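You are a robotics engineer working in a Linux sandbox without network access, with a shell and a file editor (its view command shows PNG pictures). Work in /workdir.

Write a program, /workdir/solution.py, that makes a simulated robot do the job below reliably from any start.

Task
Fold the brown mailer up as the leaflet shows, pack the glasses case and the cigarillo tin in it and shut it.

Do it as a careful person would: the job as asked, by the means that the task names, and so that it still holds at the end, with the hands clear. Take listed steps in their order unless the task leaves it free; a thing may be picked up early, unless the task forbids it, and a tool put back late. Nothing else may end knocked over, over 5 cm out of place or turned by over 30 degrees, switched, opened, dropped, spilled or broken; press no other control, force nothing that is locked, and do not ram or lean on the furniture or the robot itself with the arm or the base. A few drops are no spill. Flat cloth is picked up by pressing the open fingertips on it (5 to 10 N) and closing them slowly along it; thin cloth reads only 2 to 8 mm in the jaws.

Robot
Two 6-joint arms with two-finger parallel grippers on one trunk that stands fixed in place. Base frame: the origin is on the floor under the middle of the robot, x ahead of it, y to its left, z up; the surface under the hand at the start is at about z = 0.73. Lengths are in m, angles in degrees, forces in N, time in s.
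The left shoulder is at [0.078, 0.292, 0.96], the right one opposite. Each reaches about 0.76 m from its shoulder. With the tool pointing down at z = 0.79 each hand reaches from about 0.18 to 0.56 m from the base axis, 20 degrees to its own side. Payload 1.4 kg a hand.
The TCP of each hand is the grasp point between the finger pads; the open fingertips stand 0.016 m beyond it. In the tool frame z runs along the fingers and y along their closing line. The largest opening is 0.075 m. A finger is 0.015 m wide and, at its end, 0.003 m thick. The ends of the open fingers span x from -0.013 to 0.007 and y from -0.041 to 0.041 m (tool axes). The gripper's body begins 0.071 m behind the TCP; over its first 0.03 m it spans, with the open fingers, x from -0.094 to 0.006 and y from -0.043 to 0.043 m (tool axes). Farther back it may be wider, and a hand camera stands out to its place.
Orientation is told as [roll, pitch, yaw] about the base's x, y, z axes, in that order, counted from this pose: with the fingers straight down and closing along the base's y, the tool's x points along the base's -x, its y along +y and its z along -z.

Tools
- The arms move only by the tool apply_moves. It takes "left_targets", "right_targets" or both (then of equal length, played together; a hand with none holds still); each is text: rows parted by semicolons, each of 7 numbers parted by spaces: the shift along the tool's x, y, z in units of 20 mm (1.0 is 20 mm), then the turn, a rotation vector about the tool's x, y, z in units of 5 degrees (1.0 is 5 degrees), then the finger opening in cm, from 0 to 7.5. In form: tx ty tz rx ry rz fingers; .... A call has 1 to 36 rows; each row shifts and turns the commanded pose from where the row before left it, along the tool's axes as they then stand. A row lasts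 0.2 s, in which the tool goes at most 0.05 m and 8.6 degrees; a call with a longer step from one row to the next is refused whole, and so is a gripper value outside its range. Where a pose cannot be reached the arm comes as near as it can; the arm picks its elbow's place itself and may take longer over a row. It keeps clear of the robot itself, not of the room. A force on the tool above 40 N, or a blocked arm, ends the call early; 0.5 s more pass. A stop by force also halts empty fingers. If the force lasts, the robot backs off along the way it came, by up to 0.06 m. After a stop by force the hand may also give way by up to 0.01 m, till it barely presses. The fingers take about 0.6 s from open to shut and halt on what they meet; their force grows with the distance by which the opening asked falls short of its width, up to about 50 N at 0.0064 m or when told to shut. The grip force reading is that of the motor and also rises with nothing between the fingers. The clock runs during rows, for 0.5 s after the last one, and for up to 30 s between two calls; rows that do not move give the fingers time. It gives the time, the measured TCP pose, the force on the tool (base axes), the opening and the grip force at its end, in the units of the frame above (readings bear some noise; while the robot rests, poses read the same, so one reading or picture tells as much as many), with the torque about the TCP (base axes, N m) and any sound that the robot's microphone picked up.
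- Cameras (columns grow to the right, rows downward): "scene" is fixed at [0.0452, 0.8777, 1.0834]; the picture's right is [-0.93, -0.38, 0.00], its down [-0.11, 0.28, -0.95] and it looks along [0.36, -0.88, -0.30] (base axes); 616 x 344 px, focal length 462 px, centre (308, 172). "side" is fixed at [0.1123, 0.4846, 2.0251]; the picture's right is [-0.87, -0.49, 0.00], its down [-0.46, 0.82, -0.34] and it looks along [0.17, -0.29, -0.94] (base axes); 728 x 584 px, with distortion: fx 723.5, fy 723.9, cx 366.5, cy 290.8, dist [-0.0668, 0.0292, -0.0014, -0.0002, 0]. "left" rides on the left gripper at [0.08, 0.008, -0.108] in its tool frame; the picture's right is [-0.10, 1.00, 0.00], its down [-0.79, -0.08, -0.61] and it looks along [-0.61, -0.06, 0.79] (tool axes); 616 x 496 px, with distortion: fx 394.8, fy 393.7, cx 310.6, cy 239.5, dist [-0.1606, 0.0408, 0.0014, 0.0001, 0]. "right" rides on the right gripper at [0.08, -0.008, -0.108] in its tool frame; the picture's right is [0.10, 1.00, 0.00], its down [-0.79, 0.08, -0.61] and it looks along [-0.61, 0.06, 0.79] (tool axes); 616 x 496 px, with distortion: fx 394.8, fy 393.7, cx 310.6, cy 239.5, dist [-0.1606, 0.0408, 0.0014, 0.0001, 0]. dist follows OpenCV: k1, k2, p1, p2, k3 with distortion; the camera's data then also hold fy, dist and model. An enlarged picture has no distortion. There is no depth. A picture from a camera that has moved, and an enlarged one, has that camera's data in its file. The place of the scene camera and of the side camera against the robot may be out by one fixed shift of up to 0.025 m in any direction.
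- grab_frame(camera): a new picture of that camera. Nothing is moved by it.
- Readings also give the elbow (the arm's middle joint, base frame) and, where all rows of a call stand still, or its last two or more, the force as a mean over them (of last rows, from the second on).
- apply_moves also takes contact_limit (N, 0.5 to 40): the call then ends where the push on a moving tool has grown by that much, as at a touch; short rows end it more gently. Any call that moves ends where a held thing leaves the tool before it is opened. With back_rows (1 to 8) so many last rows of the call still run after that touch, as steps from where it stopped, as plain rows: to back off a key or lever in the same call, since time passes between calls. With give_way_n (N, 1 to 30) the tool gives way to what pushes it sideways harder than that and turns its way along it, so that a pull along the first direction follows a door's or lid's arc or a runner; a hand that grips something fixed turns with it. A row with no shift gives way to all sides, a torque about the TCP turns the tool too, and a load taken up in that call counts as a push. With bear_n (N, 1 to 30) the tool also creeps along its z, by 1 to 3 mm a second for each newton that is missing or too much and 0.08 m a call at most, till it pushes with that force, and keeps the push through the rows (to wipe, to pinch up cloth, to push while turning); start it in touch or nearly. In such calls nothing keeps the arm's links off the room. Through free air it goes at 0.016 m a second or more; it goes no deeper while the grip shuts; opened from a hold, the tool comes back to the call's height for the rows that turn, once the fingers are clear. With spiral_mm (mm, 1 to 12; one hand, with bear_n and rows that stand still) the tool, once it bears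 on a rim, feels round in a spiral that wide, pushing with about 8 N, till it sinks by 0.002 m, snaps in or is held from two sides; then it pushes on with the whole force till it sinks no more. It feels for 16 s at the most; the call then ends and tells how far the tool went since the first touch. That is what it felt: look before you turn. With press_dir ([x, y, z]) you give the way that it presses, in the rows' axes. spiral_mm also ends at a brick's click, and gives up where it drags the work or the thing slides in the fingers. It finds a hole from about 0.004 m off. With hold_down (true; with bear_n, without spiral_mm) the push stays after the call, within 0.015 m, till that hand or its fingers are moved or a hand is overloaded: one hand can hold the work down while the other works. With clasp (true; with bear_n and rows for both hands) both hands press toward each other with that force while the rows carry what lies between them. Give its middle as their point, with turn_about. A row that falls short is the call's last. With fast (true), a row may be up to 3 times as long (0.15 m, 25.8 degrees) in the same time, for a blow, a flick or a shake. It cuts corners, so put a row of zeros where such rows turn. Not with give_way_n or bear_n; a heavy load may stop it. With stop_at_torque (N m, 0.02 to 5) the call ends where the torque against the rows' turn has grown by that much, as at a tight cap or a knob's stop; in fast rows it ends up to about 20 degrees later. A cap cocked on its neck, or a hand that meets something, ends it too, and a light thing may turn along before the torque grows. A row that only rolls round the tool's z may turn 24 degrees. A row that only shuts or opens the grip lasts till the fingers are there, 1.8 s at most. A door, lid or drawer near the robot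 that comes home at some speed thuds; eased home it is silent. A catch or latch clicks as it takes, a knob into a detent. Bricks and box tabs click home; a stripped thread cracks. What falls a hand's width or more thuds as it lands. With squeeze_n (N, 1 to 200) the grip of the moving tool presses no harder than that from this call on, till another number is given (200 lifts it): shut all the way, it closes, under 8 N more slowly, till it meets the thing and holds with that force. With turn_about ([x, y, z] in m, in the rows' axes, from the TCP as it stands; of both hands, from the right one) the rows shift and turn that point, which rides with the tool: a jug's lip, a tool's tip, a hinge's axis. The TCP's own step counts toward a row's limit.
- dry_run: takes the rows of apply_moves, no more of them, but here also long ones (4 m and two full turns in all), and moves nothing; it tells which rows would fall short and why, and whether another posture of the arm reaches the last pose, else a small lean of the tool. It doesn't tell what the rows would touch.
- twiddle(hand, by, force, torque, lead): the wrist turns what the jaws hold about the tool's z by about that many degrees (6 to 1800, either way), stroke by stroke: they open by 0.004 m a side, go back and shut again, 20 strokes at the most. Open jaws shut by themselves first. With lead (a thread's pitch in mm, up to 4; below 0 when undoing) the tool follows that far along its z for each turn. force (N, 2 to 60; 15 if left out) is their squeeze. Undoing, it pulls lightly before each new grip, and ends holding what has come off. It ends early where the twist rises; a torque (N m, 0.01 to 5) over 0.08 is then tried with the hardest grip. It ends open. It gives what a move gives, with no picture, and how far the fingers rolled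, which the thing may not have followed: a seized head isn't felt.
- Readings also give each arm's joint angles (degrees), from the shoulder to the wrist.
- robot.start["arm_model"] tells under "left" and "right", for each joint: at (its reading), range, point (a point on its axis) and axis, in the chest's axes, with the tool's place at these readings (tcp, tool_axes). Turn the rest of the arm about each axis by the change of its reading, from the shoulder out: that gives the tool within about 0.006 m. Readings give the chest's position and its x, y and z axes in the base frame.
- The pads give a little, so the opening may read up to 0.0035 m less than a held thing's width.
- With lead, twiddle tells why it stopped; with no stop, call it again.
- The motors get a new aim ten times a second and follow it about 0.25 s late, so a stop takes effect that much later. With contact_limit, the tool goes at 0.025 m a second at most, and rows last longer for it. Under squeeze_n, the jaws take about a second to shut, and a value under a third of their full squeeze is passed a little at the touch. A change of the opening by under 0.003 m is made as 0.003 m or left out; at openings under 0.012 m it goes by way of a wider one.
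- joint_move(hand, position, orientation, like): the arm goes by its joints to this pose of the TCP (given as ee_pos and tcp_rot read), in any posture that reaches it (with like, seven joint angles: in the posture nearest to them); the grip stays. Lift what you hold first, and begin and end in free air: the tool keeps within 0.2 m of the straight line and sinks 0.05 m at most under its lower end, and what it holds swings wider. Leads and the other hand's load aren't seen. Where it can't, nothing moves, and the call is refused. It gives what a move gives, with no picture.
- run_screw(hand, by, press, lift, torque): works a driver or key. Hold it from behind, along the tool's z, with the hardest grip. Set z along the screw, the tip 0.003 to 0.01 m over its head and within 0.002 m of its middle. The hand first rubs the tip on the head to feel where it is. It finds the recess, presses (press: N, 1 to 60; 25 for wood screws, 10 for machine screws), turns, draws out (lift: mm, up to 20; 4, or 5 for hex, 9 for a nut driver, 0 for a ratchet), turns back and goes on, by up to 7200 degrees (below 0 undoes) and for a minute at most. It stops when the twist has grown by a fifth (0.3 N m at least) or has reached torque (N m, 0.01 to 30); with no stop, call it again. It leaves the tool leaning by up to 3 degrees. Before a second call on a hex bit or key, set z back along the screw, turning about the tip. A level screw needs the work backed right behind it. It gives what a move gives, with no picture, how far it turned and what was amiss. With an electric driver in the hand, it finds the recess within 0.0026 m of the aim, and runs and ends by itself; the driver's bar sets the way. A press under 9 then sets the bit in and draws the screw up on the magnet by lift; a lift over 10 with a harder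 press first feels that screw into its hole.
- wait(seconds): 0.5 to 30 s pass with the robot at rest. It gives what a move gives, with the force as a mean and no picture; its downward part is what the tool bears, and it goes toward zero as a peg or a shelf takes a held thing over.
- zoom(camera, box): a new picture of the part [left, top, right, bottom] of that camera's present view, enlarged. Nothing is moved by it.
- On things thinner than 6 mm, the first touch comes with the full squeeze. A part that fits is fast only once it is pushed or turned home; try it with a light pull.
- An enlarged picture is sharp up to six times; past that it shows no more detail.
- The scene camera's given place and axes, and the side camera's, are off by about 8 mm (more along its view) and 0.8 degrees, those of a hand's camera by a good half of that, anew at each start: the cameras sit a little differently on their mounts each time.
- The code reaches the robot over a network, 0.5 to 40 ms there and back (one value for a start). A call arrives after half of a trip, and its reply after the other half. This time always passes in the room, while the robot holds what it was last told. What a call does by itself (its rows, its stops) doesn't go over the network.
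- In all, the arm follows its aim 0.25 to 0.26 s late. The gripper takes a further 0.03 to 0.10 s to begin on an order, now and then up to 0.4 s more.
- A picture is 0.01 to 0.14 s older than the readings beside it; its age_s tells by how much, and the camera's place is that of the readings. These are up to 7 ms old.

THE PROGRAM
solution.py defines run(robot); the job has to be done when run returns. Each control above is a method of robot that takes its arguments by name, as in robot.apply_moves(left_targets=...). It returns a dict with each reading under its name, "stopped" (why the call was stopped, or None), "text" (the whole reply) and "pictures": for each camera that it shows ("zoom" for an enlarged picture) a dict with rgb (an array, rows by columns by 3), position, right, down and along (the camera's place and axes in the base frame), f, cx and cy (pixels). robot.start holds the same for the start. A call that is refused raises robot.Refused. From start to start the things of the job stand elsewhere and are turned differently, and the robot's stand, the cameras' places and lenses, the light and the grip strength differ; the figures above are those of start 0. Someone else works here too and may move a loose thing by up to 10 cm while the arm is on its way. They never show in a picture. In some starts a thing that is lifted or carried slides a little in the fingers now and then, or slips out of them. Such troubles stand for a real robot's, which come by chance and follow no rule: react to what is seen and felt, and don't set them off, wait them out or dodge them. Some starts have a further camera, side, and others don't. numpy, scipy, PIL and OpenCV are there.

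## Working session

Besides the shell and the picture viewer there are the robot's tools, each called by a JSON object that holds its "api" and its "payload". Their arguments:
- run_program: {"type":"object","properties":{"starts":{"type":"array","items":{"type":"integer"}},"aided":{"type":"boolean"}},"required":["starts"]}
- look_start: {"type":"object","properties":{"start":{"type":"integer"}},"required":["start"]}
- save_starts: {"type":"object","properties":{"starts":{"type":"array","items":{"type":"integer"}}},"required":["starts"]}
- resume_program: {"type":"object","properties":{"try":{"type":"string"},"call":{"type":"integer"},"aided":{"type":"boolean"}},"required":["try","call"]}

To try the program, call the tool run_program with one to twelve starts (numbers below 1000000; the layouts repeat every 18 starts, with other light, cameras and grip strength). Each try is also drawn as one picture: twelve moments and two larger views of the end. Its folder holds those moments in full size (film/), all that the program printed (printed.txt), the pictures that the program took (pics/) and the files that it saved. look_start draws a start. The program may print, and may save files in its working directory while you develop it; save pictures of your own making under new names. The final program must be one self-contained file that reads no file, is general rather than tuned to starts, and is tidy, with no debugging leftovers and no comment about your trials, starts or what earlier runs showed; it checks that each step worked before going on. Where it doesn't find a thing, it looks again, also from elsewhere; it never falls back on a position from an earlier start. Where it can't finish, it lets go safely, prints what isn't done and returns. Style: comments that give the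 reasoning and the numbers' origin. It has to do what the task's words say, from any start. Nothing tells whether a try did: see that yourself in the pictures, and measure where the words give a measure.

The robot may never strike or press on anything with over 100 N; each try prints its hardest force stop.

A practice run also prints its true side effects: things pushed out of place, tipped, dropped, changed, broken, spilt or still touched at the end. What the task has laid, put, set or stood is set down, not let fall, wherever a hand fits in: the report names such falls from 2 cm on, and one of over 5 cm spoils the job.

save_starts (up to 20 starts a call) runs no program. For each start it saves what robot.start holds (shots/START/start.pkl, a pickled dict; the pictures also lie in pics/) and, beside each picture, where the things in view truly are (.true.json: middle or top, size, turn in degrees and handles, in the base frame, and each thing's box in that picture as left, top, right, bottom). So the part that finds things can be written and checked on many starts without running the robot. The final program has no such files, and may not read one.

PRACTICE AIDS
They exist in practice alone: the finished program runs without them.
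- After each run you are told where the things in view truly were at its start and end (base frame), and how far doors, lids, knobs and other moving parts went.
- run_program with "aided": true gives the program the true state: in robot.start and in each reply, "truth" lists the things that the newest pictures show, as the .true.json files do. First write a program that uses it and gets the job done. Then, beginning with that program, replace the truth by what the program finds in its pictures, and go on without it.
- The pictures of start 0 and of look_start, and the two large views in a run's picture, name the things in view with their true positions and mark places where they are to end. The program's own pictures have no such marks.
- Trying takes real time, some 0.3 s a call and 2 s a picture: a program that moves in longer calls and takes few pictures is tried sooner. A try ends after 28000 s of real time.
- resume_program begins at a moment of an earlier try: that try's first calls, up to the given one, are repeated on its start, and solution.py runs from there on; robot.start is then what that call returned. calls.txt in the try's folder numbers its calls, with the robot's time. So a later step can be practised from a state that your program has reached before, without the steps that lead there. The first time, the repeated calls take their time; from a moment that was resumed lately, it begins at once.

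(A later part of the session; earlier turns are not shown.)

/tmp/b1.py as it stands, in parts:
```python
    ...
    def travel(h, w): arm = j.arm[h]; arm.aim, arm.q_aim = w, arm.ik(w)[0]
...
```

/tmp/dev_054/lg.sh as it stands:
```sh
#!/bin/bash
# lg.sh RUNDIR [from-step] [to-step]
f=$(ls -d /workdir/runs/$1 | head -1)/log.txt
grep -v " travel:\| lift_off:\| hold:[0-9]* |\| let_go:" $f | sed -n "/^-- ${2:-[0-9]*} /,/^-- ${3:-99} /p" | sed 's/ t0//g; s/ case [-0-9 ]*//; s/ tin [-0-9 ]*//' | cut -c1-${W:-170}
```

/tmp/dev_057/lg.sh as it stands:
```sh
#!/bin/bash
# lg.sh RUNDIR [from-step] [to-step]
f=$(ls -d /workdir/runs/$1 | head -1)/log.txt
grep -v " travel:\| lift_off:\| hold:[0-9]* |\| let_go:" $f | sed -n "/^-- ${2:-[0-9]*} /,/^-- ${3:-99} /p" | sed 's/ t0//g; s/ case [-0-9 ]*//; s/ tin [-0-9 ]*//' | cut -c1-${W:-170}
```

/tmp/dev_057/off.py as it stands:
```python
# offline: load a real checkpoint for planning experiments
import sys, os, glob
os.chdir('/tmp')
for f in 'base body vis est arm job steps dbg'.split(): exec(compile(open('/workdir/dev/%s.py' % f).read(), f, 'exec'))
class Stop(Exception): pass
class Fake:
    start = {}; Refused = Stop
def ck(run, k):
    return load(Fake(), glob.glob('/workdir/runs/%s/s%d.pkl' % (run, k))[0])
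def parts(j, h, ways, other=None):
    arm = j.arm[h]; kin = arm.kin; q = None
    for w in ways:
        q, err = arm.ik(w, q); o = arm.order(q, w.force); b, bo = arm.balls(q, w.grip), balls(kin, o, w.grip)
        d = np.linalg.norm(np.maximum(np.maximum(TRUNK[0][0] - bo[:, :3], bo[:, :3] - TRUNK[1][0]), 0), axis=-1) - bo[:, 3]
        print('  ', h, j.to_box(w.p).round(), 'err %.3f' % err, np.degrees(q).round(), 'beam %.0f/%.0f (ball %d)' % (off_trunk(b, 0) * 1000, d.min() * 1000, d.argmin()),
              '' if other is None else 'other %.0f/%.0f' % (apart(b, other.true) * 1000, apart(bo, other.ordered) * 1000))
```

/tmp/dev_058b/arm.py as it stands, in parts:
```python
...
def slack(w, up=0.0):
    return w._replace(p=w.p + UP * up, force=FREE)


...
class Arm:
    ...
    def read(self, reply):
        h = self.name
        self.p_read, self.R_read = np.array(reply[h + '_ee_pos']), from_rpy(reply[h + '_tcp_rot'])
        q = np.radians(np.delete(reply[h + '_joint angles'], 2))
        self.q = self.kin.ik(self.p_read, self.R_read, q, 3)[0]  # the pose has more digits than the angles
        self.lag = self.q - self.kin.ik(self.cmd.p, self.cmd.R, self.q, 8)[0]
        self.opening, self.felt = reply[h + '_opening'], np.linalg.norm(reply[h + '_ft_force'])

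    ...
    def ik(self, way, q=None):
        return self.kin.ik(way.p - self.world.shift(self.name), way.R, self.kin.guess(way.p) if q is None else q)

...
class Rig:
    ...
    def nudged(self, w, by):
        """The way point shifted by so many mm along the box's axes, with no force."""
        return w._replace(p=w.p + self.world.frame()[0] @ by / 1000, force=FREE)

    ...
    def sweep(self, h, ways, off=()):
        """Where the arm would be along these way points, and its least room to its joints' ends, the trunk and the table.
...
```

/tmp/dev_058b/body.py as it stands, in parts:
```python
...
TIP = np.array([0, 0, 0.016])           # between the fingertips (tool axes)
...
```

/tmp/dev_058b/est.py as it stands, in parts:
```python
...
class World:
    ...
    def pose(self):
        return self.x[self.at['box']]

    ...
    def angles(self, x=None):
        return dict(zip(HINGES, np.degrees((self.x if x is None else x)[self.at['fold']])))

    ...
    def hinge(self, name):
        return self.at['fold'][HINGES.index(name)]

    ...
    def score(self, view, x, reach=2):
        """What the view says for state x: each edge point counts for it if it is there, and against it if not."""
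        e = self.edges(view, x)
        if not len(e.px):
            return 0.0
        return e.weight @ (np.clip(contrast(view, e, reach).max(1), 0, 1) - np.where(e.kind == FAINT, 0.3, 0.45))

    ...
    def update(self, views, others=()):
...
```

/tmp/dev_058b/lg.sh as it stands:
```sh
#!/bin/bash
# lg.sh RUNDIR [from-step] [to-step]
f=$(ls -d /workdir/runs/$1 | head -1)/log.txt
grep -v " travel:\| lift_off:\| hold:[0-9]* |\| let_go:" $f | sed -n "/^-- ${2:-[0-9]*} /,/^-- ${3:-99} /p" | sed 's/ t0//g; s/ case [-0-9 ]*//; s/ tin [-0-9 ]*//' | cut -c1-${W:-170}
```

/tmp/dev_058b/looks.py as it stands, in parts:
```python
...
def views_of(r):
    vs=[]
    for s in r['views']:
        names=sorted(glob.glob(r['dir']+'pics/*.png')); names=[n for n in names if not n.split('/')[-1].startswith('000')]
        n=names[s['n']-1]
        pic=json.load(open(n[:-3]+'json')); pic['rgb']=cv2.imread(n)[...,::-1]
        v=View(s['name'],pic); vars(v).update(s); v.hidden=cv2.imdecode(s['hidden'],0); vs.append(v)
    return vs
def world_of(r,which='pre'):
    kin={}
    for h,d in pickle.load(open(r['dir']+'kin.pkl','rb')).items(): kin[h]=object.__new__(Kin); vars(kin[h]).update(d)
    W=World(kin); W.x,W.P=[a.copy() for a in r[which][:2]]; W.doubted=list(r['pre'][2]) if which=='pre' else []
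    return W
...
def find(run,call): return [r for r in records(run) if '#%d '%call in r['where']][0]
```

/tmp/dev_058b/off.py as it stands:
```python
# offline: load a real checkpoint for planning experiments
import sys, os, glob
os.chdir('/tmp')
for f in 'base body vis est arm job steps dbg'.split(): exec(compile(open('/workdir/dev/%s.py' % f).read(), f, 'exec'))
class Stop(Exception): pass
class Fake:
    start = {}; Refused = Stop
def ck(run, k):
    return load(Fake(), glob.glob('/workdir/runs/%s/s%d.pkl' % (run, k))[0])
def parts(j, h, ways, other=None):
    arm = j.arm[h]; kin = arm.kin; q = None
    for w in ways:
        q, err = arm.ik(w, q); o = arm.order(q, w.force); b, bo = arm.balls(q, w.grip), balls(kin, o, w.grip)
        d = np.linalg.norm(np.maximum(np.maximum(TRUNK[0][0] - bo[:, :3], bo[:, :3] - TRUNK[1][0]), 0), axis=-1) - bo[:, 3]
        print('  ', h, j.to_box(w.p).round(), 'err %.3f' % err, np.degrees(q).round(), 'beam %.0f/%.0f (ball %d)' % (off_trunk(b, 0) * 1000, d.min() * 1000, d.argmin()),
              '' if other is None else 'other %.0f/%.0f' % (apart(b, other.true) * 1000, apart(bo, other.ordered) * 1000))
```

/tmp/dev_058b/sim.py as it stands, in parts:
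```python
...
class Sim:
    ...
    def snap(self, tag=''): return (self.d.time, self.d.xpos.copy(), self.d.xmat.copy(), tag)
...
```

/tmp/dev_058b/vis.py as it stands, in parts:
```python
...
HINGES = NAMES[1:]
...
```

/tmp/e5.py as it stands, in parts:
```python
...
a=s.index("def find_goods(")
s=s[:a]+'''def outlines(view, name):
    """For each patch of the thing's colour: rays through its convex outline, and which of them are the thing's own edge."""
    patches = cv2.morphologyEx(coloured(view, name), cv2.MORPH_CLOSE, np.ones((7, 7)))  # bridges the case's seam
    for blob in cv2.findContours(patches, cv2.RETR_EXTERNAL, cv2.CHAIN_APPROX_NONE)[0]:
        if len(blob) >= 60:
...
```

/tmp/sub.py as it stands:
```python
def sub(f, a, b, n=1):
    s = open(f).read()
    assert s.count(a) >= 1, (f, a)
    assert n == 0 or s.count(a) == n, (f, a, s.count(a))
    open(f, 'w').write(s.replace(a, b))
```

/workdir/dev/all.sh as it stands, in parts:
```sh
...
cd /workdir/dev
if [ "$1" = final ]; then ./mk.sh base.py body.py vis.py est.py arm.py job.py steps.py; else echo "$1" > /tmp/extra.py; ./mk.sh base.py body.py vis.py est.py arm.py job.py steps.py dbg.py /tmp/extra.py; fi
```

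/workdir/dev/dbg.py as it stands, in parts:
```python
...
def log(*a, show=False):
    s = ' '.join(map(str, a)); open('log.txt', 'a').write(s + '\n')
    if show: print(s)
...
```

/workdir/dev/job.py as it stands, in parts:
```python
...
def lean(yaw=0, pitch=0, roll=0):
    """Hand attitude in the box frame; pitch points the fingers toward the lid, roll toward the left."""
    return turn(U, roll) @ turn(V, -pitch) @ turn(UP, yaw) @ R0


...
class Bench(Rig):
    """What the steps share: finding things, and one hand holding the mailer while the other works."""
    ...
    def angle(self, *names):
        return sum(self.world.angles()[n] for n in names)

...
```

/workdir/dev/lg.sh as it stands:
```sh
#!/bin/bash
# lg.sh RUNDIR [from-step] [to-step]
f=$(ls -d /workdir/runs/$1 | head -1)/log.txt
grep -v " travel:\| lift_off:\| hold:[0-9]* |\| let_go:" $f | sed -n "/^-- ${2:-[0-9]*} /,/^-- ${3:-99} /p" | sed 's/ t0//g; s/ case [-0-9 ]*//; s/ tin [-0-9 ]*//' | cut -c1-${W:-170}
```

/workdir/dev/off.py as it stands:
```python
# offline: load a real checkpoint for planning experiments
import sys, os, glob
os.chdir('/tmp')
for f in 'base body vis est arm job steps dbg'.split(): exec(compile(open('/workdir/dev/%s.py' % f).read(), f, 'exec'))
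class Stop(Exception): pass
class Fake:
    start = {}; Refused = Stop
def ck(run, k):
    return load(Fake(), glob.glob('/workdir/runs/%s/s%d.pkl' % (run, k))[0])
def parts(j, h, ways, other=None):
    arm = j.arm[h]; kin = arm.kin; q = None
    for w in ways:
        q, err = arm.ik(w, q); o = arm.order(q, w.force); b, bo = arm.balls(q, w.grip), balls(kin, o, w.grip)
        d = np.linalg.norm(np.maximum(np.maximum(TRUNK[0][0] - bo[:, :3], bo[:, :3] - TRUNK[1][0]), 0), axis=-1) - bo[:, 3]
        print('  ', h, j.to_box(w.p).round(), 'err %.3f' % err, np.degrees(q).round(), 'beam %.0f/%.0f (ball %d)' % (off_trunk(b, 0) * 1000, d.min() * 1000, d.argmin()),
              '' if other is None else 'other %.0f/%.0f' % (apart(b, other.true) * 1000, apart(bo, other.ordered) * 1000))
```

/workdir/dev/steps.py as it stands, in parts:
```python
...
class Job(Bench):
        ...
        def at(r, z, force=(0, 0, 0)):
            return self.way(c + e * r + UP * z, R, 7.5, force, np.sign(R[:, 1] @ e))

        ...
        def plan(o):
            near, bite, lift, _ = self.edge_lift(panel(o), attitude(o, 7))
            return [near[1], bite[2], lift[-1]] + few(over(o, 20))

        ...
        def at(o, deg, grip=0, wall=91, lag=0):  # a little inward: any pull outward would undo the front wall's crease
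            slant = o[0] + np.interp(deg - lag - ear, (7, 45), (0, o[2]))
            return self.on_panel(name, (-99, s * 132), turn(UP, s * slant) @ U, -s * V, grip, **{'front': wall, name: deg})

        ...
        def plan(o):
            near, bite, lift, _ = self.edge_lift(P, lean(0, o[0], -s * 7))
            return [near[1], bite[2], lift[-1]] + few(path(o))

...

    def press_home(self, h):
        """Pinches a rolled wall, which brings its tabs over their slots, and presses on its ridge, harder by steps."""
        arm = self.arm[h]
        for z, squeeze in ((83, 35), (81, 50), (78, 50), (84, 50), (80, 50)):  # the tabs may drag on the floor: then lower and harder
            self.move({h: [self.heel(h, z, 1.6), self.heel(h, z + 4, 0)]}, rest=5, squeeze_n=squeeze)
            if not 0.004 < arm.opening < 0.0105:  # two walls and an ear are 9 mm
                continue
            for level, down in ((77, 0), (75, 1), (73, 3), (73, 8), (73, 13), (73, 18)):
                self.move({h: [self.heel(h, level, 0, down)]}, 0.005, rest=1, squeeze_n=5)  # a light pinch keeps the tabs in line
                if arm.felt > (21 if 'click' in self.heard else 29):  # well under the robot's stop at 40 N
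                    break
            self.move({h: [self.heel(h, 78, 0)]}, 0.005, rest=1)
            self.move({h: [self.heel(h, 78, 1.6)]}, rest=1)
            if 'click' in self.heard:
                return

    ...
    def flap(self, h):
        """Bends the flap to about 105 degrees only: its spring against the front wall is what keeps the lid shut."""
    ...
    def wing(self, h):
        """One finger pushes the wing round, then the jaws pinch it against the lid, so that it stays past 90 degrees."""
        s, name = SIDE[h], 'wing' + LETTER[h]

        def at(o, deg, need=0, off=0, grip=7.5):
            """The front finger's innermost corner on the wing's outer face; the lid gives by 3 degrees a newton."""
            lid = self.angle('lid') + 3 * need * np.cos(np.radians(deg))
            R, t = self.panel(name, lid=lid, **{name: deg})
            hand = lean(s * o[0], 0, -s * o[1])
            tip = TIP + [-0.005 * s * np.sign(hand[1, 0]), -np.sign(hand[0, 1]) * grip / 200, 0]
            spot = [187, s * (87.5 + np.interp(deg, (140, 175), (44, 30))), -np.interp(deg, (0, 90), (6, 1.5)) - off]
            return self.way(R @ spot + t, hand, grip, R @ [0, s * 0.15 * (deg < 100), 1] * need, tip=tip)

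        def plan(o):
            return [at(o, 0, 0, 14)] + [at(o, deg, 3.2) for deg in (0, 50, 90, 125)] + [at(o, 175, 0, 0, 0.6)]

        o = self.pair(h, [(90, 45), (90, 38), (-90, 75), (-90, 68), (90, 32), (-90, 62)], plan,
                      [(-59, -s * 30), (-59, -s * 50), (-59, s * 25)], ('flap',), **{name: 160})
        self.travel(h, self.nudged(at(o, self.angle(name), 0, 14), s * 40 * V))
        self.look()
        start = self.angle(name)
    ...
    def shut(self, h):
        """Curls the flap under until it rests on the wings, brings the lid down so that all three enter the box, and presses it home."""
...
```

View /workdir/pics/a.png

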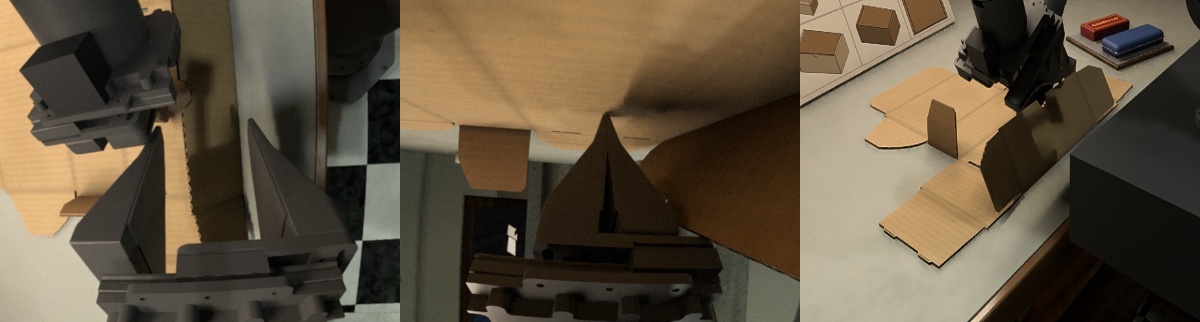

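```bash
cd /workdir; grep -n "def \|^class " dev/est.py | cut -c1-120; sed -n '/    def expect/,/    def locate/p' dev/est.py
```

```text
11:def cell(points):
16:def contrast(view, e, reach):
22:    def step(image):
30:class World:
33:    def __init__(self, kin):
55:    def basis(self, h, q):
62:    def offset(self, h, q):
65:    def shift(self, h):
69:    def pose(self):
73:    def supposing(self, pose):
81:    def frame(self, x=None):
85:    def angles(self, x=None):
88:    def panels(self, x=None, **folds):
93:    def off_card(self, b, only=NAMES, **folds):
99:    def reset(self, i, mean, sd):
103:    def observe(self, i, value, sd):
107:    def hinge(self, name):
110:    def expect(self, sd, **folds):
116:    def lock(self, *names):
121:    def drift(self, mm):
128:    def camera(self, view, x):
146:    def edges(self, view, x, still=False):
176:    def jacobian(self, view, x, e, g):
188:    def rough(self, view, x, P):
209:    def fit(self, views, x, prior, P, reaches, still=False):
236:    def score(self, view, x, reach=2):
243:    def match(self, views):
253:    def scan(self, views, x):
267:    def update(self, views, others=()):
285:    def from_above(self, view, image):
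292:    def shadow(self, eye, x):
301:    def locate(self, views):
319:    def free_table(self, views):
343:def coloured(view, name):
350:def outlines(view, name):
360:def fit_block(name, rays, Rc, eye, f, guess, sd):
365:    def misfit(pose):
373:def find_goods(world, views, name, floor):
    def expect(self, sd, **folds):
        """These creases should now stand so, give or take sd; from 5 degrees on, the next update searches their whole range."""
        for name, deg in folds.items():
            self.reset(self.hinge(name), np.radians(deg), np.radians(sd))
        self.doubted = self.doubted + [name for name in folds if sd >= 5]

    def lock(self, *names):
        """These creases are held square from now on."""
        self.expect(0.1, **dict.fromkeys(names, 90))
        self.loose[[HINGES.index(n) for n in names]] = False

    def drift(self, mm):
        """The mailer may have slid by so much (and turned as much, 0.17 m out), and what stands may have given a little."""
        box, folds = self.at['box'], self.at['fold']
        self.P[box, box] += (mm / 1000 / np.array([1, 1, 0.17])) ** 2
        off_table = (np.abs(self.x[folds]) > 0.05) @ CARRIES[:, 1:]
        self.P[folds, folds] += off_table * self.loose * np.radians(0.3 * min(mm, 4)) ** 2

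    def camera(self, view, x):
        """The camera's axes and place, and its twist (shift, turn) per state variable."""
        name, A = view.name, np.zeros((6, len(x)))
        if name not in HANDS:
            d, A[:, self.at[name]] = x[self.at[name]], np.eye(6)
            return rotmat(d[3:]) @ view.R, view.p + d[:3], A
        B = self.basis(name, view.q)
        p, R, pts, axs = self.kin[name].fk(view.q + view.bend + B @ x)
        # The camera's turn is taken about the fingertips, so that their place in its picture tells its shift alone.
        cam, tips = x[self.at[name + ' cam']], APEX * [1, 0, 1]
        D = rotmat(cam[3:])
        stalk = R @ D @ (view.p + cam[:3] - tips)
        eye = p + R @ tips + stalk
        A = np.vstack([np.cross(axs, eye - pts).T, axs.T]) @ B
        A[:, self.at[name + ' cam']] = np.block([[R, np.cross(R.T, stalk).T], [0 * R, R]])
        A[:3, self.at[name + ' base']] = np.eye(3)
        return R @ D @ view.R, eye + x[self.at[name + ' base']], A

    def edges(self, view, x, still=False):
        """The mailer's edges that this view should show; with still, only those that no doubted crease moves."""
        Rc, eye, _ = self.camera(view, x)
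        Rs, ts = self.panels(x)
        i = EDGE_PANEL
        along = np.einsum('nij,nj->ni', Rs[i], EDGE_ALONG)
        out = np.cross(along, Rs[i, :, 2])
        face = Rs[:, :, 2] * np.sign(np.sum(Rs[:, :, 2] * (eye - ts), 1))[:, None]
        at = np.einsum('nij,nj->ni', Rs[i], EDGE_AT) + ts[i] + HALF * face[i] + 0.001 * out * ~EDGE_CUT[:, None]
        C = (at - eye) @ Rc
        px = view.pix(C)
        keep = (C[:, 2] > 0.03) & (np.abs(C[:, :2]).max(1) < C[:, 2]) & view.sees(px)
        if still:
            keep &= ~CARRIES[[HINGES.index(n) for n in self.doubted]].any(0)[i]
        i, along, out, at, C, px, cut = [a[keep] for a in (i, along, out, at, C, px, EDGE_CUT)]
        grad = np.stack([(view.pix(C + 1e-5 * Rc[k]) - px) / 1e-5 for k in range(3)], -1)
        t = np.einsum('nij,nj->ni', grad, along)
        normal = t[:, ::-1] * [1, -1] / (np.linalg.norm(t, axis=1)[:, None] + 1e-9)
        normal *= np.where(np.einsum('ni,nij,nj->n', normal, grad, out) < 0, -1, 1)[:, None]
        beside = at + normal @ Rc[:, :2].T * np.maximum(0.003, 3 * C[:, 2:] / view.f[0])
        others = np.arange(len(NAMES)) != i[:, None]
        covered = ((crossings(Rs, ts, eye, at) < -0.003) & others).any(1)
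        backed = (np.isfinite(crossings(Rs, ts, eye, beside)) & others).any(1)
        flutes = np.einsum('ni,nij,nj->n', normal, grad, face[i]) * -2 * HALF  # width of the cut face in pixels
        kind = np.where(backed, np.where(flutes > 1.5, CUT, FAINT), OUTLINE)
        # Points less than 5 pixels apart tell the same thing twice.
        weight = np.minimum(np.linalg.norm(t, axis=1) * 0.004 / 5, 1) * np.where(kind == FAINT, 0.4, 1)
        keep = ~covered & (cut | ~backed)
        return Edges(*[a[keep] for a in (px, normal, kind, weight, i, at, grad)])

    def jacobian(self, view, x, e, g):
        """Change per state variable of the edges' pixels along some direction, g being that change per metre."""
        _, eye, A = self.camera(view, x)
        Rs, ts = self.panels(x)
        J = -np.hstack([g, np.cross(e.at - eye, g)]) @ A
        J[:, self.at['box']] = np.column_stack([g[:, :2], np.cross(e.at - self.frame(x)[1], g)[:, 2]])
        moment = np.cross(e.at, g)
        for k, name in enumerate(HINGES):
            axis, pivot = Rs[k + 1] @ PANELS[name].axis, Rs[k + 1] @ PANELS[name].at + ts[k + 1]
            J[:, self.at['fold'][k]] = CARRIES[k, e.panel] * (moment @ axis - g @ np.cross(axis, pivot))
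        return J

    def rough(self, view, x, P):
        """Of thousands of states drawn round x, narrowing down on the best, the one whose outline fits the view best."""
        e = self.edges(view, x, still=True)
        k = np.nonzero(e.kind == OUTLINE)[0]
        if len(k) < 15:
            return x
        e = Edges(*[a[k[::1 + len(k) // 200]] for a in e])
        J = np.stack([self.jacobian(view, x, e, e.grad[:, c]) for c in (0, 1)], -1).transpose(1, 0, 2)
        L = np.linalg.cholesky(P + 1e-14 * np.eye(len(x)))
        J = np.tensordot(L.T, J, 1)
        width, best = np.sqrt(np.mean(np.sum(J ** 2, 0))), np.zeros((1, len(x)))
        for scale in (1.4, 0.7, 0.35, 0.18, 0.09):
            blur = np.clip(0.25 * scale * width, 1.5, 12)
            slope = np.dstack(np.gradient(cv2.GaussianBlur(view.warm, (0, 0), blur))[::-1]) * (view.hidden == 0)[..., None]
            z = np.vstack([best, np.repeat(best, 1500 // len(best), 0)])
            z[len(best):] += scale * self.rng.normal(size=z[len(best):].shape)
            step = -np.sum(sample(slope, e.px + np.tensordot(z, J, 1), cv2.BORDER_CONSTANT) * e.normal, 2) * blur * 2.5
            best = z[np.argsort(-np.minimum(step / 0.2, 1) @ e.weight)[:30]]
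        seen = J.reshape(len(x), -1)
        return x + L @ np.linalg.solve(seen @ seen.T + 50 * np.eye(len(x)), seen @ (best[0] @ seen))

    def fit(self, views, x, prior, P, reaches, still=False):
        """Gauss-Newton from x: each edge point is drawn to the likeliest edge within reach pixels, strays counting less."""
        Pi = np.linalg.inv(P)
        H = Pi
        for reach in reaches:
            rows = [np.zeros((0, len(x) + 2))]
            for view in views:
                e = self.edges(view, x, still)
                if len(e.px):
                    c, s, n = contrast(view, e, reach), np.arange(-reach, reach + 1), np.arange(len(e.px))
                    j = np.clip((c * np.exp(-0.5 * (s / reach) ** 2)).argmax(1), 1, 2 * reach - 1)
                    left, peak, right = c[n, j - 1], c[n, j], c[n, j + 1]
                    d = s[j] + np.clip(0.5 * (left - right) / np.minimum(left - 2 * peak + right, -1e-6), -1, 1)
                    J = self.jacobian(view, x, e, np.einsum('ni,nij->nj', e.normal, e.grad))
                    # The model is good to 0.5 mm, the picture to 0.7 pixels; neighbours share their errors (the 8).
                    sd = np.maximum(np.hypot(0.7, 0.0005 * np.linalg.norm(e.grad[:, 0], axis=1)), reach / 4)
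                    rows.append(np.column_stack([J / sd[:, None], d / sd, e.weight / 8])[peak > 0.36])
            rows = np.vstack(rows)
            J, d, dx = rows[:, :-2], rows[:, -2], np.zeros(len(x))
            for _ in range(4):
                w = rows[:, -1] / (1 + (d - J @ dx) ** 2 / 2) ** 2
                H = J.T @ (J * w[:, None]) + Pi
                dx = np.linalg.solve(H, J.T @ (w * d) - Pi @ (x - prior))
            x = x + dx
        P = np.linalg.inv(H)
        return x, (P + P.T) / 2

    def score(self, view, x, reach=2):
        """What the view says for state x: each edge point counts for it if it is there, and against it if not."""
        e = self.edges(view, x)
        if not len(e.px):
            return 0.0
        return e.weight @ (np.clip(contrast(view, e, reach).max(1), 0, 1) - np.where(e.kind == FAINT, 0.3, 0.45))

    def match(self, views):
        """The share of the mailer's outline that is found where these views should show it."""
        due, found = 10, 0
        for view in views:
            e = self.edges(view, self.x)
            if len(e.px):
                w = e.weight * (e.kind == OUTLINE)
                due, found = due + w.sum(), found + w @ (contrast(view, e, 3).max(1) > 0.36)
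        return found / due

    def scan(self, views, x):
        """x with each doubted crease at the angle that fits best, and its score; far from x's angle takes good evidence."""
        expected, total = x, 0
        for span in (180, 12)[:min(len(self.doubted), 2)]:
            for i in map(self.hinge, self.doubted):
                angles = np.radians(np.linspace(-42, 130, 70))
                angles = np.r_[x[i], angles[np.abs(angles - x[i]) < np.radians(span)]]
                trials = np.tile(x, (len(angles), 1))
                trials[:, i] = angles
                odd = np.minimum(0.5 * (trials - expected) ** 2 / np.diag(self.P), 6).sum(1)
                scores = [sum(self.score(v, t, 3) for v in views) for t in trials] - odd
                x, total = trials[scores.argmax()], scores.max()
        return x, total

    def update(self, views, others=()):
        for view in views:
            if view.name in HANDS:
                play = self.at[view.name + ' play']
                self.reset(play, 0, np.hypot(self.spread[play], 0.5 * view.bend))
        x, P = self.x, self.P
        for view in views:  # first the panels that have not moved, view by view
            fits = [self.fit([view], start, x, P, (10, 6, 4), still=True) for start in (x, self.rough(view, x, P))]
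            x, P = max(fits, key=lambda f: self.score(view, f[0]) - 0.5 * (f[0] - x) @ np.linalg.solve(P, f[0] - x))
        starts = np.tile(x, (1 + len(others), 1))
        for start, folds in zip(starts[1:], others):
            start[[self.hinge(n) for n in folds]] = np.radians(list(folds.values()))
        x = max((self.scan(views, start) for start in starts), key=lambda found: found[1])[0]
        for i in map(self.hinge, self.doubted):  # a crease that was found far off is not drawn back
            self.x[i] = np.clip(self.x[i], x[i] - np.sqrt(self.P[i, i]), x[i] + np.sqrt(self.P[i, i]))
        self.x, self.P = self.fit(views, x, self.x, self.P, (6, 4, 3))
        self.doubted = []

    def from_above(self, view, image):
        """The image laid on the table's map, 0 where the view shows nothing."""
        Rc, eye, _ = self.camera(view, self.x)
        C = (CELLS - eye) @ Rc
        px = view.pix(C)
        return sample(image.astype(np.float32), px) * view.sees(px) * (np.abs(C[..., :2]).max(2) < C[..., 2])

    def shadow(self, eye, x):
        """The cells of the map that the mailer covers, as seen from the eye."""
        image = np.zeros(CELLS.shape[:2], np.float32)
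        for R, t, p in zip(*self.panels(x), PANELS.values()):
            d = p.outline @ R[:, :2].T + t - eye
            corners = cell(eye + d * (TABLE - eye[2]) / np.minimum(d[:, 2:], -0.02))
            cv2.fillPoly(image, [np.round(corners).astype(np.int32)], 1)
        return image

    def locate(self, views):
```

```bash
cd /workdir; cat dev/looks.py; cat > /tmp/l1.py <<'EOF'
exec(open('/workdir/dev/looks.py').read())
run='059_start45'
r=find(run,143); V_=views_of(run,r); W=world_of(run,r)
print(r['args'], r['pre'][2], {k: round(v) for k,v in r['folds'].items()})
W.x=r['post'][0].copy(); print({k: round(v) for k,v in W.angles().items()})
for fr in (67, 92):
  for ear in (-12, 20, 50, 85):
    x=W.x.copy(); x[W.hinge('front')]=np.radians(fr); x[W.hinge('fearL')]=np.radians(ear)
    print(fr, ear, [round(W.score(v,x,3),1) for v in V_])
cv2.imwrite('/workdir/pics/a.png', np.hstack([cv2.resize(v.rgb[..., ::-1], (400,322)) for v in V_]))
EOF
python3 /tmp/l1.py
```

```text
# offline replay of recorded looks
exec(open('/workdir/dev/rec.py').read())
import json
def records(run):
    d=glob.glob('/workdir/runs/%s/'%run)[0]; f=open(d+'looks.pkl','rb'); out=[]
    while True:
        try: r=pickle.load(f)
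        except EOFError: break
        r['dir']=d; out.append(r)
    return out
def views_of(r):
    vs=[]
    for s in r['views']:
        names=sorted(glob.glob(r['dir']+'pics/*.png')); names=[n for n in names if not n.split('/')[-1].startswith('000')]
        n=names[s['n']-1]
        pic=json.load(open(n[:-3]+'json')); pic['rgb']=cv2.imread(n)[...,::-1]
        v=View(s['name'],pic); vars(v).update(s); v.hidden=cv2.imdecode(s['hidden'],0); vs.append(v)
    return vs
def world_of(r,which='pre'):
    kin={}
    for h,d in pickle.load(open(r['dir']+'kin.pkl','rb')).items(): kin[h]=object.__new__(Kin); vars(kin[h]).update(d)
    W=World(kin); W.x,W.P=[a.copy() for a in r[which][:2]]; W.doubted=list(r['pre'][2]) if which=='pre' else []
    return W
def true_x(W,r):
    x=W.x.copy(); x[W.at['box']]=r['box']
    for n,a in r['folds'].items():
        if n in HINGES: x[W.hinge(n)]=np.radians(a)
    return x
def find(run,call): return [r for r in records(run) if '#%d '%call in r['where']][0]Traceback (most recent call last):
  File "/tmp/l1.py", line 3, in <module>
    r=find(run,143); V_=views_of(run,r); W=world_of(run,r)
                        ~~~~~~~~^^^^^^^
TypeError: views_of() takes 1 positional argument but 2 were given
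```

```bash
cd /workdir; sed -i 's/views_of(run,r); W=world_of(run,r)/views_of(r); W=world_of(r)/' /tmp/l1.py; python3 /tmp/l1.py
```

```text
(8, 8, {}, ()) ['fearL', 'front'] {'fearR': -9, 'outerR': 0, 'topR': 0, 'front': 67, 'innerR': 0, 'bearR': 92, 'back': 0, 'fearL': -7, 'outerL': 0, 'wingR': 0, 'topL': 0, 'innerL': 0, 'bearL': 89, 'wingL': 0, 'lid': 0, 'flap': 0}
{'front': 91, 'back': 0, 'lid': 0, 'flap': 0, 'fearL': 90, 'bearL': 90, 'outerL': 0, 'topL': 0, 'innerL': 0, 'wingL': 0, 'fearR': -16, 'bearR': 92, 'outerR': 0, 'topR': 0, 'innerR': 0, 'wingR': 0}
67 -12 [np.float64(60.8), np.float64(92.3), np.float64(120.1)]
67 20 [np.float64(43.9), np.float64(92.3), np.float64(120.5)]
67 50 [np.float64(47.2), np.float64(92.3), np.float64(121.5)]
67 85 [np.float64(45.8), np.float64(89.5), np.float64(123.8)]
92 -12 [np.float64(40.5), np.float64(92.3), np.float64(123.8)]
92 20 [np.float64(39.0), np.float64(92.3), np.float64(121.6)]
92 50 [np.float64(38.7), np.float64(89.9), np.float64(128.5)]
92 85 [np.float64(37.9), np.float64(90.9), np.float64(126.5)][ WARN:0@0.629] global loadsave.cpp:1063 imwrite_ Unsupported depth image for selected encoder is fallbacked to CV_8U.
```

View /workdir/pics/a.png

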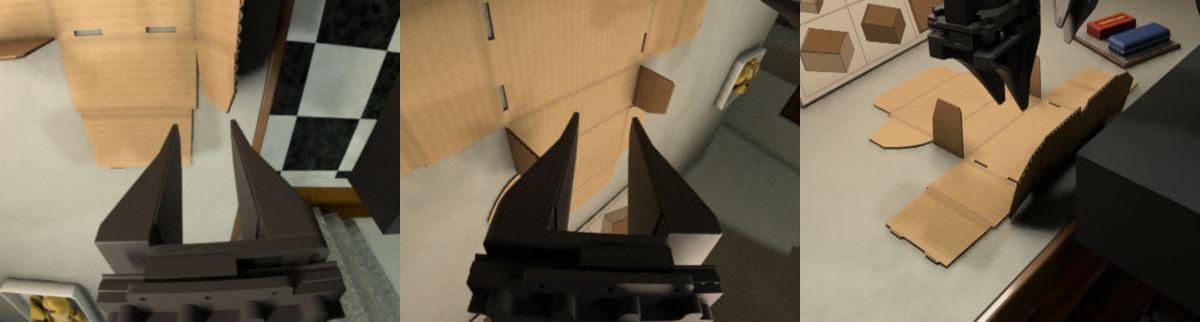

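```bash
cd /workdir; cat > dev/sum.py <<'EOF'
# sum.py RUNGLOB : per try, crease rests before the rolls and the rounds that the rolls took
import sys,re,glob
for f in sorted(glob.glob('/workdir/runs/%s/log.txt'%sys.argv[1])):
    A={}; step=None; snap={}; rounds={}; box={}; tr=[]
    for l in open(f):
        if l.startswith('-- '): step=int(l.split()[1]); snap[step]=dict(A); continue
        if '|' in l:
            A.update({k:int(v) for k,v in re.findall(r'(\w+)=(-?\d+)',l.split('|')[1])})
            m=re.search(r'box (\d+) (-?\d+) (-?\d+)',l.split('|')[1])
            if m: A['box']='%s,%s,%s'%m.groups()
        if 'press_home' in l:
            rounds.setdefault(step,[]).append(re.search(r'press_home:(\d+)',l).group(1))
        if 'TROUBLE' in l: tr.append('%d:%s'%(step,l.split('TROUBLE')[1].strip()[:22]))
    g=lambda k,*n: '/'.join(str(snap.get(k,{}).get(x,'-')) for x in n)
    n=lambda k: rounds[k].count(rounds[k][0]) if k in rounds else '-'
    print(f.split('/')[3].replace('_start','/').ljust(6),'front',g(9,'front'),'R',g(9,'outerR','topR','innerR'),n(9),g(10,'topR'),'L',g(9,'outerL','topL','innerL'),n(10),g(11,'topL'),'box',g(10,'box'),g(11,'box'),g(15,'box'),' '.join(tr))
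EOF
python3 dev/sum.py '05[89]_*'; W=150 dev/lg.sh 059_start41 15 | head -22
```

```text
058/0  front 87 R 49/54/6 2 89 L 25/39/4 2 89 box 376,172,7 380,172,5 - 11:the right arm has no r 11:the right arm has no r 11:the right arm has no r
058/1  front - R -/-/- - - L -/-/- - - box - - - 4:the panel did not come 7:the right arm cannot r 7:the right arm cannot r 7:the right arm cannot r
058/10 front 86 R 49/54/6 1 86 L 28/37/2 2 84 box 374,171,3 382,170,0 377,164,-1 6:the panel did not come
058/11 front 85 R 48/50/11 - - L 25/36/8 - - box - - - 4:the panel did not come 9:the mailer is not wher 9:the mailer is not wher 9:the mailer is not wher
058/12 front 87 R 49/54/5 2 80 L 27/37/5 2 80 box 379,184,7 379,178,8 - 10:stopped in row 1 (righ 12:the cigarillo tin is n 12:the cigarillo tin is n 12:the cigarillo tin is n
058/14 front 86 R 49/54/9 1 90 L 23/42/4 2 89 box 389,183,6 396,184,2 - 11:stopped in row 2 (righ 11:the glasses case is no 11:the right arm has no r
058/15 front 85 R 41/52/14 3 84 L 24/39/6 3 89 box 377,173,5 385,172,1 377,165,0 
058/17 front 88 R 46/50/10 1 87 L 23/43/4 2 88 box 384,175,4 390,174,1 385,172,0 16:stopped in row 28 (lef
058/4  front 87 R 48/54/6 2 89 L 23/41/4 3 91 box 379,181,6 384,181,4 380,179,3 16:the lid sprang open 16:the lid sprang open 16:the lid sprang open
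058/6  front 87 R 48/53/4 1 80 L 28/32/5 1 88 box 385,171,4 388,168,3 381,160,3 4:the panel did not come 8:the panel did not come 16:the lid sprang open 16:the lid sprang open
058/7  front 85 R 48/51/10 2 90 L 20/40/5 2 89 box 378,179,4 385,177,1 378,170,0 
058/9  front - R -/-/- - - L -/-/- - - box - - - 7:the right arm cannot r 7:the right arm cannot r 7:the right arm cannot r
059/36 front 87 R 49/54/8 2 90 L 22/43/4 1 83 box 378,174,7 380,174,6 374,174,5 4:the panel did not come
059/37 front 88 R 43/53/5 2 89 L 23/40/4 2 83 box 375,169,3 380,169,1 377,168,0 
059/38 front 85 R 48/51/10 2 90 L 24/37/8 2 85 box 375,171,4 379,170,3 372,163,3 4:the panel did not come
059/39 front 88 R 49/54/4 2 89 L 22/42/4 1 80 box 393,173,4 402,172,0 395,165,-2 11:stopped in row 10 (rig 15:the left arm cannot re 15:the left arm cannot re 15:the left arm cannot re
059/40 front 87 R 47/53/6 2 90 L 25/40/4 2 88 box 385,174,6 390,173,4 386,169,6 
059/41 front 85 R 49/43/23 2 80 L 20/46/4 1 88 box 383,172,3 389,173,0 390,173,-1 15:the left arm cannot re 15:the left arm cannot re 15:the left arm cannot re
059/42 front - R -/-/- - - L -/-/- - - box - - - 4:the panel did not come 4:the panel did not come 4:the panel did not come
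059/44 front - R -/-/- - - L -/-/- - - box - - - 4:the panel did not come 4:the panel did not come 4:the panel did not come
059/45 front 78 R 50/32/29 20 - L 20/41/8 - - box - - - 5:the left hand has miss
059/47 front 86 R 48/53/6 4 80 L 29/29/6 2 87 box 371,171,3 374,171,2 372,170,0 
059/48 front 87 R 49/54/5 1 79 L 28/38/4 2 89 box 377,177,5 384,176,3 380,176,3 4:the panel did not come 6:the panel did not come 8:the panel did not come
059/50 front 87 R 47/51/8 1 90 L 24/39/6 2 84 box 376,176,8 380,176,6 374,174,5 
-- 15 fold the left wing #447
   best 0.05
   hold right [-59. -26.  48.] [  0. -25.  90.]
675.7 #453 hold:1263 0.5s LOOK m0.90 box [0.4 3.9 0.8] wingR-3 
   option (90, 32)
680.2 #456 TROUBLE the left arm cannot reach [0.5 0.4 0.9]
   best 0.04
   best 0.04
690.5 #463 recover:1966 3.0s LOOK m0.90 box [ 0.9  3.2 -0.2] wingL-24 wingR-3 
   hold right [-59. -26.  48.] [  0. -25.  90.]
696.1 #467 hold:1263 0.6s LOOK m0.90 box [ 0.6  3.4 -0.2] front-3 wingL-25 wingR-3 
   option (90, 32)
700.7 #470 TROUBLE the left arm cannot reach [0.5 0.3 0.9]
   best 0.04
   best 0.04
709.8 #477 recover:1966 3.1s LOOK m0.94 box [ 1.   3.1 -0. ] wingR-4 
   hold right [-59. -26.  48.] [  0. -25.  90.]
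715.5 #481 hold:1263 0.5s LOOK m0.94 box [0.9 3.4 0.1] wingR-4 
   option (90, 32)
720.0 #484 TROUBLE the left arm cannot reach [0.5 0.4 0.9]
   best 0.013333333333333332
   best 0.04
```

```bash
cd /workdir/dev; python3 - <<'EOF'
exec(open('/tmp/sub.py').read())
sub('est.py', """        expected, total = x, 0
        for span in (180, 12)[:min(len(self.doubted), 2)]:
            for i in map(self.hinge, self.doubted):
""", """        expected, total = x, 0
        for again in range(min(len(self.doubted), 2)):
            span = 12 if again and np.abs(x - expected).max() < 0.35 else 180
            for i in sorted(set(map(self.hinge, self.doubted))):  # from the floor outward
""")
EOF
grep -n "^HINGES\|^NAMES" vis.py; cat > /tmp/w1.py <<'EOF'
exec(open('/workdir/dev/off.py').read())
def go(run):
    j = ck(run, 15); out = []; j.anchor = None
    print(HINGES)
    def pair(h, options, plan, *a, **k):
        for o in options + [(70, 45), (70, 30), (110, 45), (110, 30), (-70, 70), (-110, 70)]:
            ways = plan(o); line = ''
            for w in [j.nudged(ways[0], 40 * V), j.nudged(ways[0], 25 * V), ways[0]._replace(p=ways[0].p - ways[0].R[:, 2] * 0.04)] + ways:
                s = j.sweep(h, [w]); line += ' %5.0f' % (s.spare * 1000)
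            q = j.arm[h].ik(ways[0])[0]
            print(o, line, np.degrees(q).round())
        raise Stop
    j.pair = pair
    print(run, j.world.pose * [1000, 1000, 57.3], np.degrees(j.arm['left'].kin.lim).round().tolist())
    try: j.wing('left')
    except Stop: pass
go('059_start41'); go('059_start39')
EOF
python3 /tmp/w1.py
```

```text
40:NAMES = list(PANELS)
41:HINGES = NAMES[1:]
['front', 'back', 'lid', 'flap', 'fearL', 'bearL', 'outerL', 'topL', 'innerL', 'wingL', 'fearR', 'bearR', 'outerR', 'topR', 'innerR', 'wingR']
059_start41 [391.  175.8  -0.4] [[-148.0, 173.0], [-88.0, 118.0], [2.0, 175.0], [-88.0, 88.0], [2.0, 178.0], [-118.0, 118.0]]
(90, 45)  -1053 -1091 -1112 -1010    -5    13    28    39    42 [-20.  71.  38.  88.  48.  62.]
(90, 38)  -1073 -1017 -1078    -3     4    21    34    44    46 [-19.  65.  45.  84.  54.  66.]
(-90, 75)  -1114 -1108 -1118 -1119 -1120 -1079 -1052 -1036 -1039 [ -21.   94.    2.   88.   21. -118.]
(-90, 68)  -1104 -1095 -1162 -1153 -1101 -1040 -1034 -1013 -1009 [ -19.   75.   25.   88.   27. -118.]
(90, 32)  -1012    -6 -1027     5    10    25    38    46    48 [-17.  61.  49.  81.  60.  69.]
(-90, 62)  -1145 -1085 -1125 -1099 -1044 -1026 -1008     4     6 [ -18.   78.   16.   88.   32. -118.]
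(70, 45)  -1053 -1046 -1060 -1061   -11     9    25    35    37 [-18.  80.  17.  88.  48.  45.]
(70, 30)  -1056 -1008 -1052    -1     6    23    35    44    44 [-15.  63.  42.  83.  61.  53.]
(110, 45)  -1049 -1244 -1052    -3     3    18    32    43    46 [-22.  66.  50.  84.  49.  80.]
(110, 30)      0     6    -5    15    18    31    43    41    37 [-18.  56.  60.  75.  62.  89.]
(-70, 70)  -1096 -1199 -1102 -1193 -1195 -1081 -1028 -1001    -5 [ -19.   76.   25.   88.   28. -116.]
(-110, 70)  -1107 -1132 -1143 -1109 -1098 -1108 -1110 -1095 -1095 [ -20.   86.    6.   88.   22. -118.]
['front', 'back', 'lid', 'flap', 'fearL', 'bearL', 'outerL', 'topL', 'innerL', 'wingL', 'fearR', 'bearR', 'outerR', 'topR', 'innerR', 'wingR']
059_start39 [393.7 165.   -2.1] [[-148.0, 173.0], [-88.0, 118.0], [2.0, 175.0], [-88.0, 88.0], [2.0, 178.0], [-118.0, 118.0]]
(90, 45)  -1054 -1076 -1113 -1011    -2    16    30    41    44 [-19.  71.  38.  88.  49.  62.]
(90, 38)  -1050 -1018 -1087     0     7    23    36    46    48 [-17.  65.  45.  84.  54.  66.]
(-90, 75)  -1115 -1109 -1119 -1140 -1107 -1082 -1054 -1037 -1040 [ -20.   76.   31.   85.   21. -118.]
(-90, 68)  -1105 -1096 -1111 -1086 -1107 -1042 -1034 -1016 -1012 [ -18.   81.   15.   88.   27. -118.]
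(90, 32)  -1012    -3 -1027     8    12    28    40    48    51 [-16.  61.  49.  81.  60.  69.]
(-90, 62)  -1086 -1085 -1101 -1100 -1047 -1026 -1010     6     8 [ -17.   78.   16.   88.   32. -118.]
(70, 45)  -1054 -1047 -1061 -1063    -9    12    27    37    40 [-17.  80.  17.  88.  48.  44.]
(70, 30)  -1055 -1008 -1069     2     9    26    38    45    47 [-13.  63.  42.  83.  61.  52.]
(110, 45)  -1052 -1243 -1055    -0     5    21    34    46    48 [-20.  66.  50.  85.  49.  80.]
(110, 30)      4    10    -2    18    20    34    45    38    35 [-17.  56.  60.  75.  62.  88.]
(-70, 70)  -1104 -1199 -1163 -1195 -1212 -1084 -1032 -1006    -3 [ -18.   76.   25.   88.   28. -117.]
(-110, 70)  -1142 -1114 -1145 -1104 -1100 -1109 -1110 -1098 -1098 [ -19.   83.   13.   88.   23. -118.]
```

```bash
cd /workdir/dev; python3 - <<'EOF'
exec(open('/tmp/sub.py').read())
f='steps.py'
sub(f, '''so that it stays past 90 degrees."""
''', '''so that it stays past 90 degrees.

        An option is (yaw, roll, how much less the hand rolls at first, where the wrist is near its stop)."""
''')
sub(f, "hand = lean(s * o[0], 0, -s * o[1])\n            tip = TIP", "hand = lean(s * o[0], 0, -s * (o[1] - np.interp(deg, (20, 90), (o[2], 0))))\n            tip = TIP")
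sub(f, """            return [at(o, 0, 0, 14)] + [at(o, deg, 3.2) for deg in (0, 50, 90, 125)] + [at(o, 175, 0, 0, 0.6)]

        o = self.pair(h, [(90, 45), (90, 38), (-90, 75), (-90, 68), (90, 32), (-90, 62)], plan,
                      [(-59, -s * 30), (-59, -s * 50), (-59, s * 25)], ('flap',), **{name: 160})
        self.travel(h, self.nudged(at(o, self.angle(name), 0, 14), s * 40 * V))
""", """            return [beside(o)] + [at(o, deg, 3.2) for deg in (0, 50, 90, 125)] + [at(o, 175, 0, 0, 0.6)]

        def beside(o):
            return self.nudged(at(o, self.angle(name), 0, 14), s * 40 * V)

        options = [(*o, less) for less in (0, 12, 24) for o in ((90, 45), (90, 38), (-90, 75), (-90, 68), (90, 32), (-90, 62))]
        o = self.pair(h, options, plan, [(-59, -s * 30), (-59, -s * 50), (-59, s * 25)], ('flap',), 0.01, **{name: 160})
        self.travel(h, beside(o))
""")
EOF
grep -h -A4 "^-- 1[345] " ../runs/059_start*/log.txt | grep option | sort | uniq -c; for k in 13 14 15 16; do echo -n "step $k: "; for f in ../runs/05[89]_start*/log.txt; do sed -n "/^-- $k /,/^-- $((k+1)) /p" $f | grep -m1 "   option" ; done | sort | uniq -c | tr '\n' ' '; echo; done
cat > /tmp/w2.py <<'EOF'
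exec(open('/workdir/dev/off.py').read())
ACTS = [(13, 'flap', lambda j: j.flap('right')), (14, 'wR', lambda j: j.wing('right')), (15, 'wL', lambda j: j.wing('left')), (16, 'shut', lambda j: j.shut('left'))]
def go(run, pose):
    out = '%s %s' % (run, pose)
    for k, name, act in ACTS:
        j = ck(run, k); j.world.x[j.world.at['box']] = [pose[0], pose[1], np.radians(pose[2])]
        for a in j.arm.values(): a.aim = slack(a.aim)
        def choose(*a): j.c = Bench.choose(j, *a); raise Stop
        j.choose = choose
        try: act(j)
        except Stop: pass
        out += ' | %s %.0f %s' % (name, j.c.room * 1000, j.c.option)
    return out
from multiprocessing import Pool
with Pool(8) as p:
    for l in p.starmap(go, [('059_start40', pose) for pose in [(.37,.17,0),(.38,.17,3),(.39,.17,-2),(.40,.17,-2),(.41,.17,0),(.39,.15,6),(.39,.19,-4),(.365,.15,8)]]): print(l)
EOF
python3 /tmp/w2.py
```

```text
      9    option (-90, 75)
step 13:      15    option (90, 104) 
step 14:      15    option (-90, 75) 
step 15:       4    option (90, 32)       3    option (90, 38)       8    option (90, 45) 
step 16:      10    option (20, 0)       3    option (30, 0) 
059_start40 (0.37, 0.17, 0) | flap 4 (90, 104) | wR 10 (-90, 75, 0) | wL 10 (90, 32, 0) | shut 15 (20, 0)
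059_start40 (0.38, 0.17, 3) | flap 4 (90, 104) | wR 10 (-90, 75, 0) | wL 10 (90, 38, 0) | shut 15 (20, 0)
059_start40 (0.39, 0.17, -2) | flap 4 (90, 104) | wR 10 (-90, 75, 0) | wL 10 (90, 32, 12) | shut 15 (30, 0)
059_start40 (0.4, 0.17, -2) | flap 4 (90, 104) | wR 10 (-90, 75, 0) | wL 10 (90, 32, 12) | shut 15 (30, 0)
059_start40 (0.41, 0.17, 0) | flap 4 (90, 104) | wR 10 (-90, 75, 0) | wL 10 (90, 32, 12) | shut 15 (30, 0)
059_start40 (0.39, 0.15, 6) | flap -6 None | wR -6 None | wL 10 (90, 45, 0) | shut 15 (20, 0)
059_start40 (0.39, 0.19, -4) | flap 4 (90, 104) | wR 10 (-90, 75, 0) | wL 10 (90, 38, 24) | shut 15 (30, 0)
059_start40 (0.365, 0.15, 8) | flap -6 None | wR -6 None | wL 10 (90, 45, 0) | shut 15 (20, 0)
```

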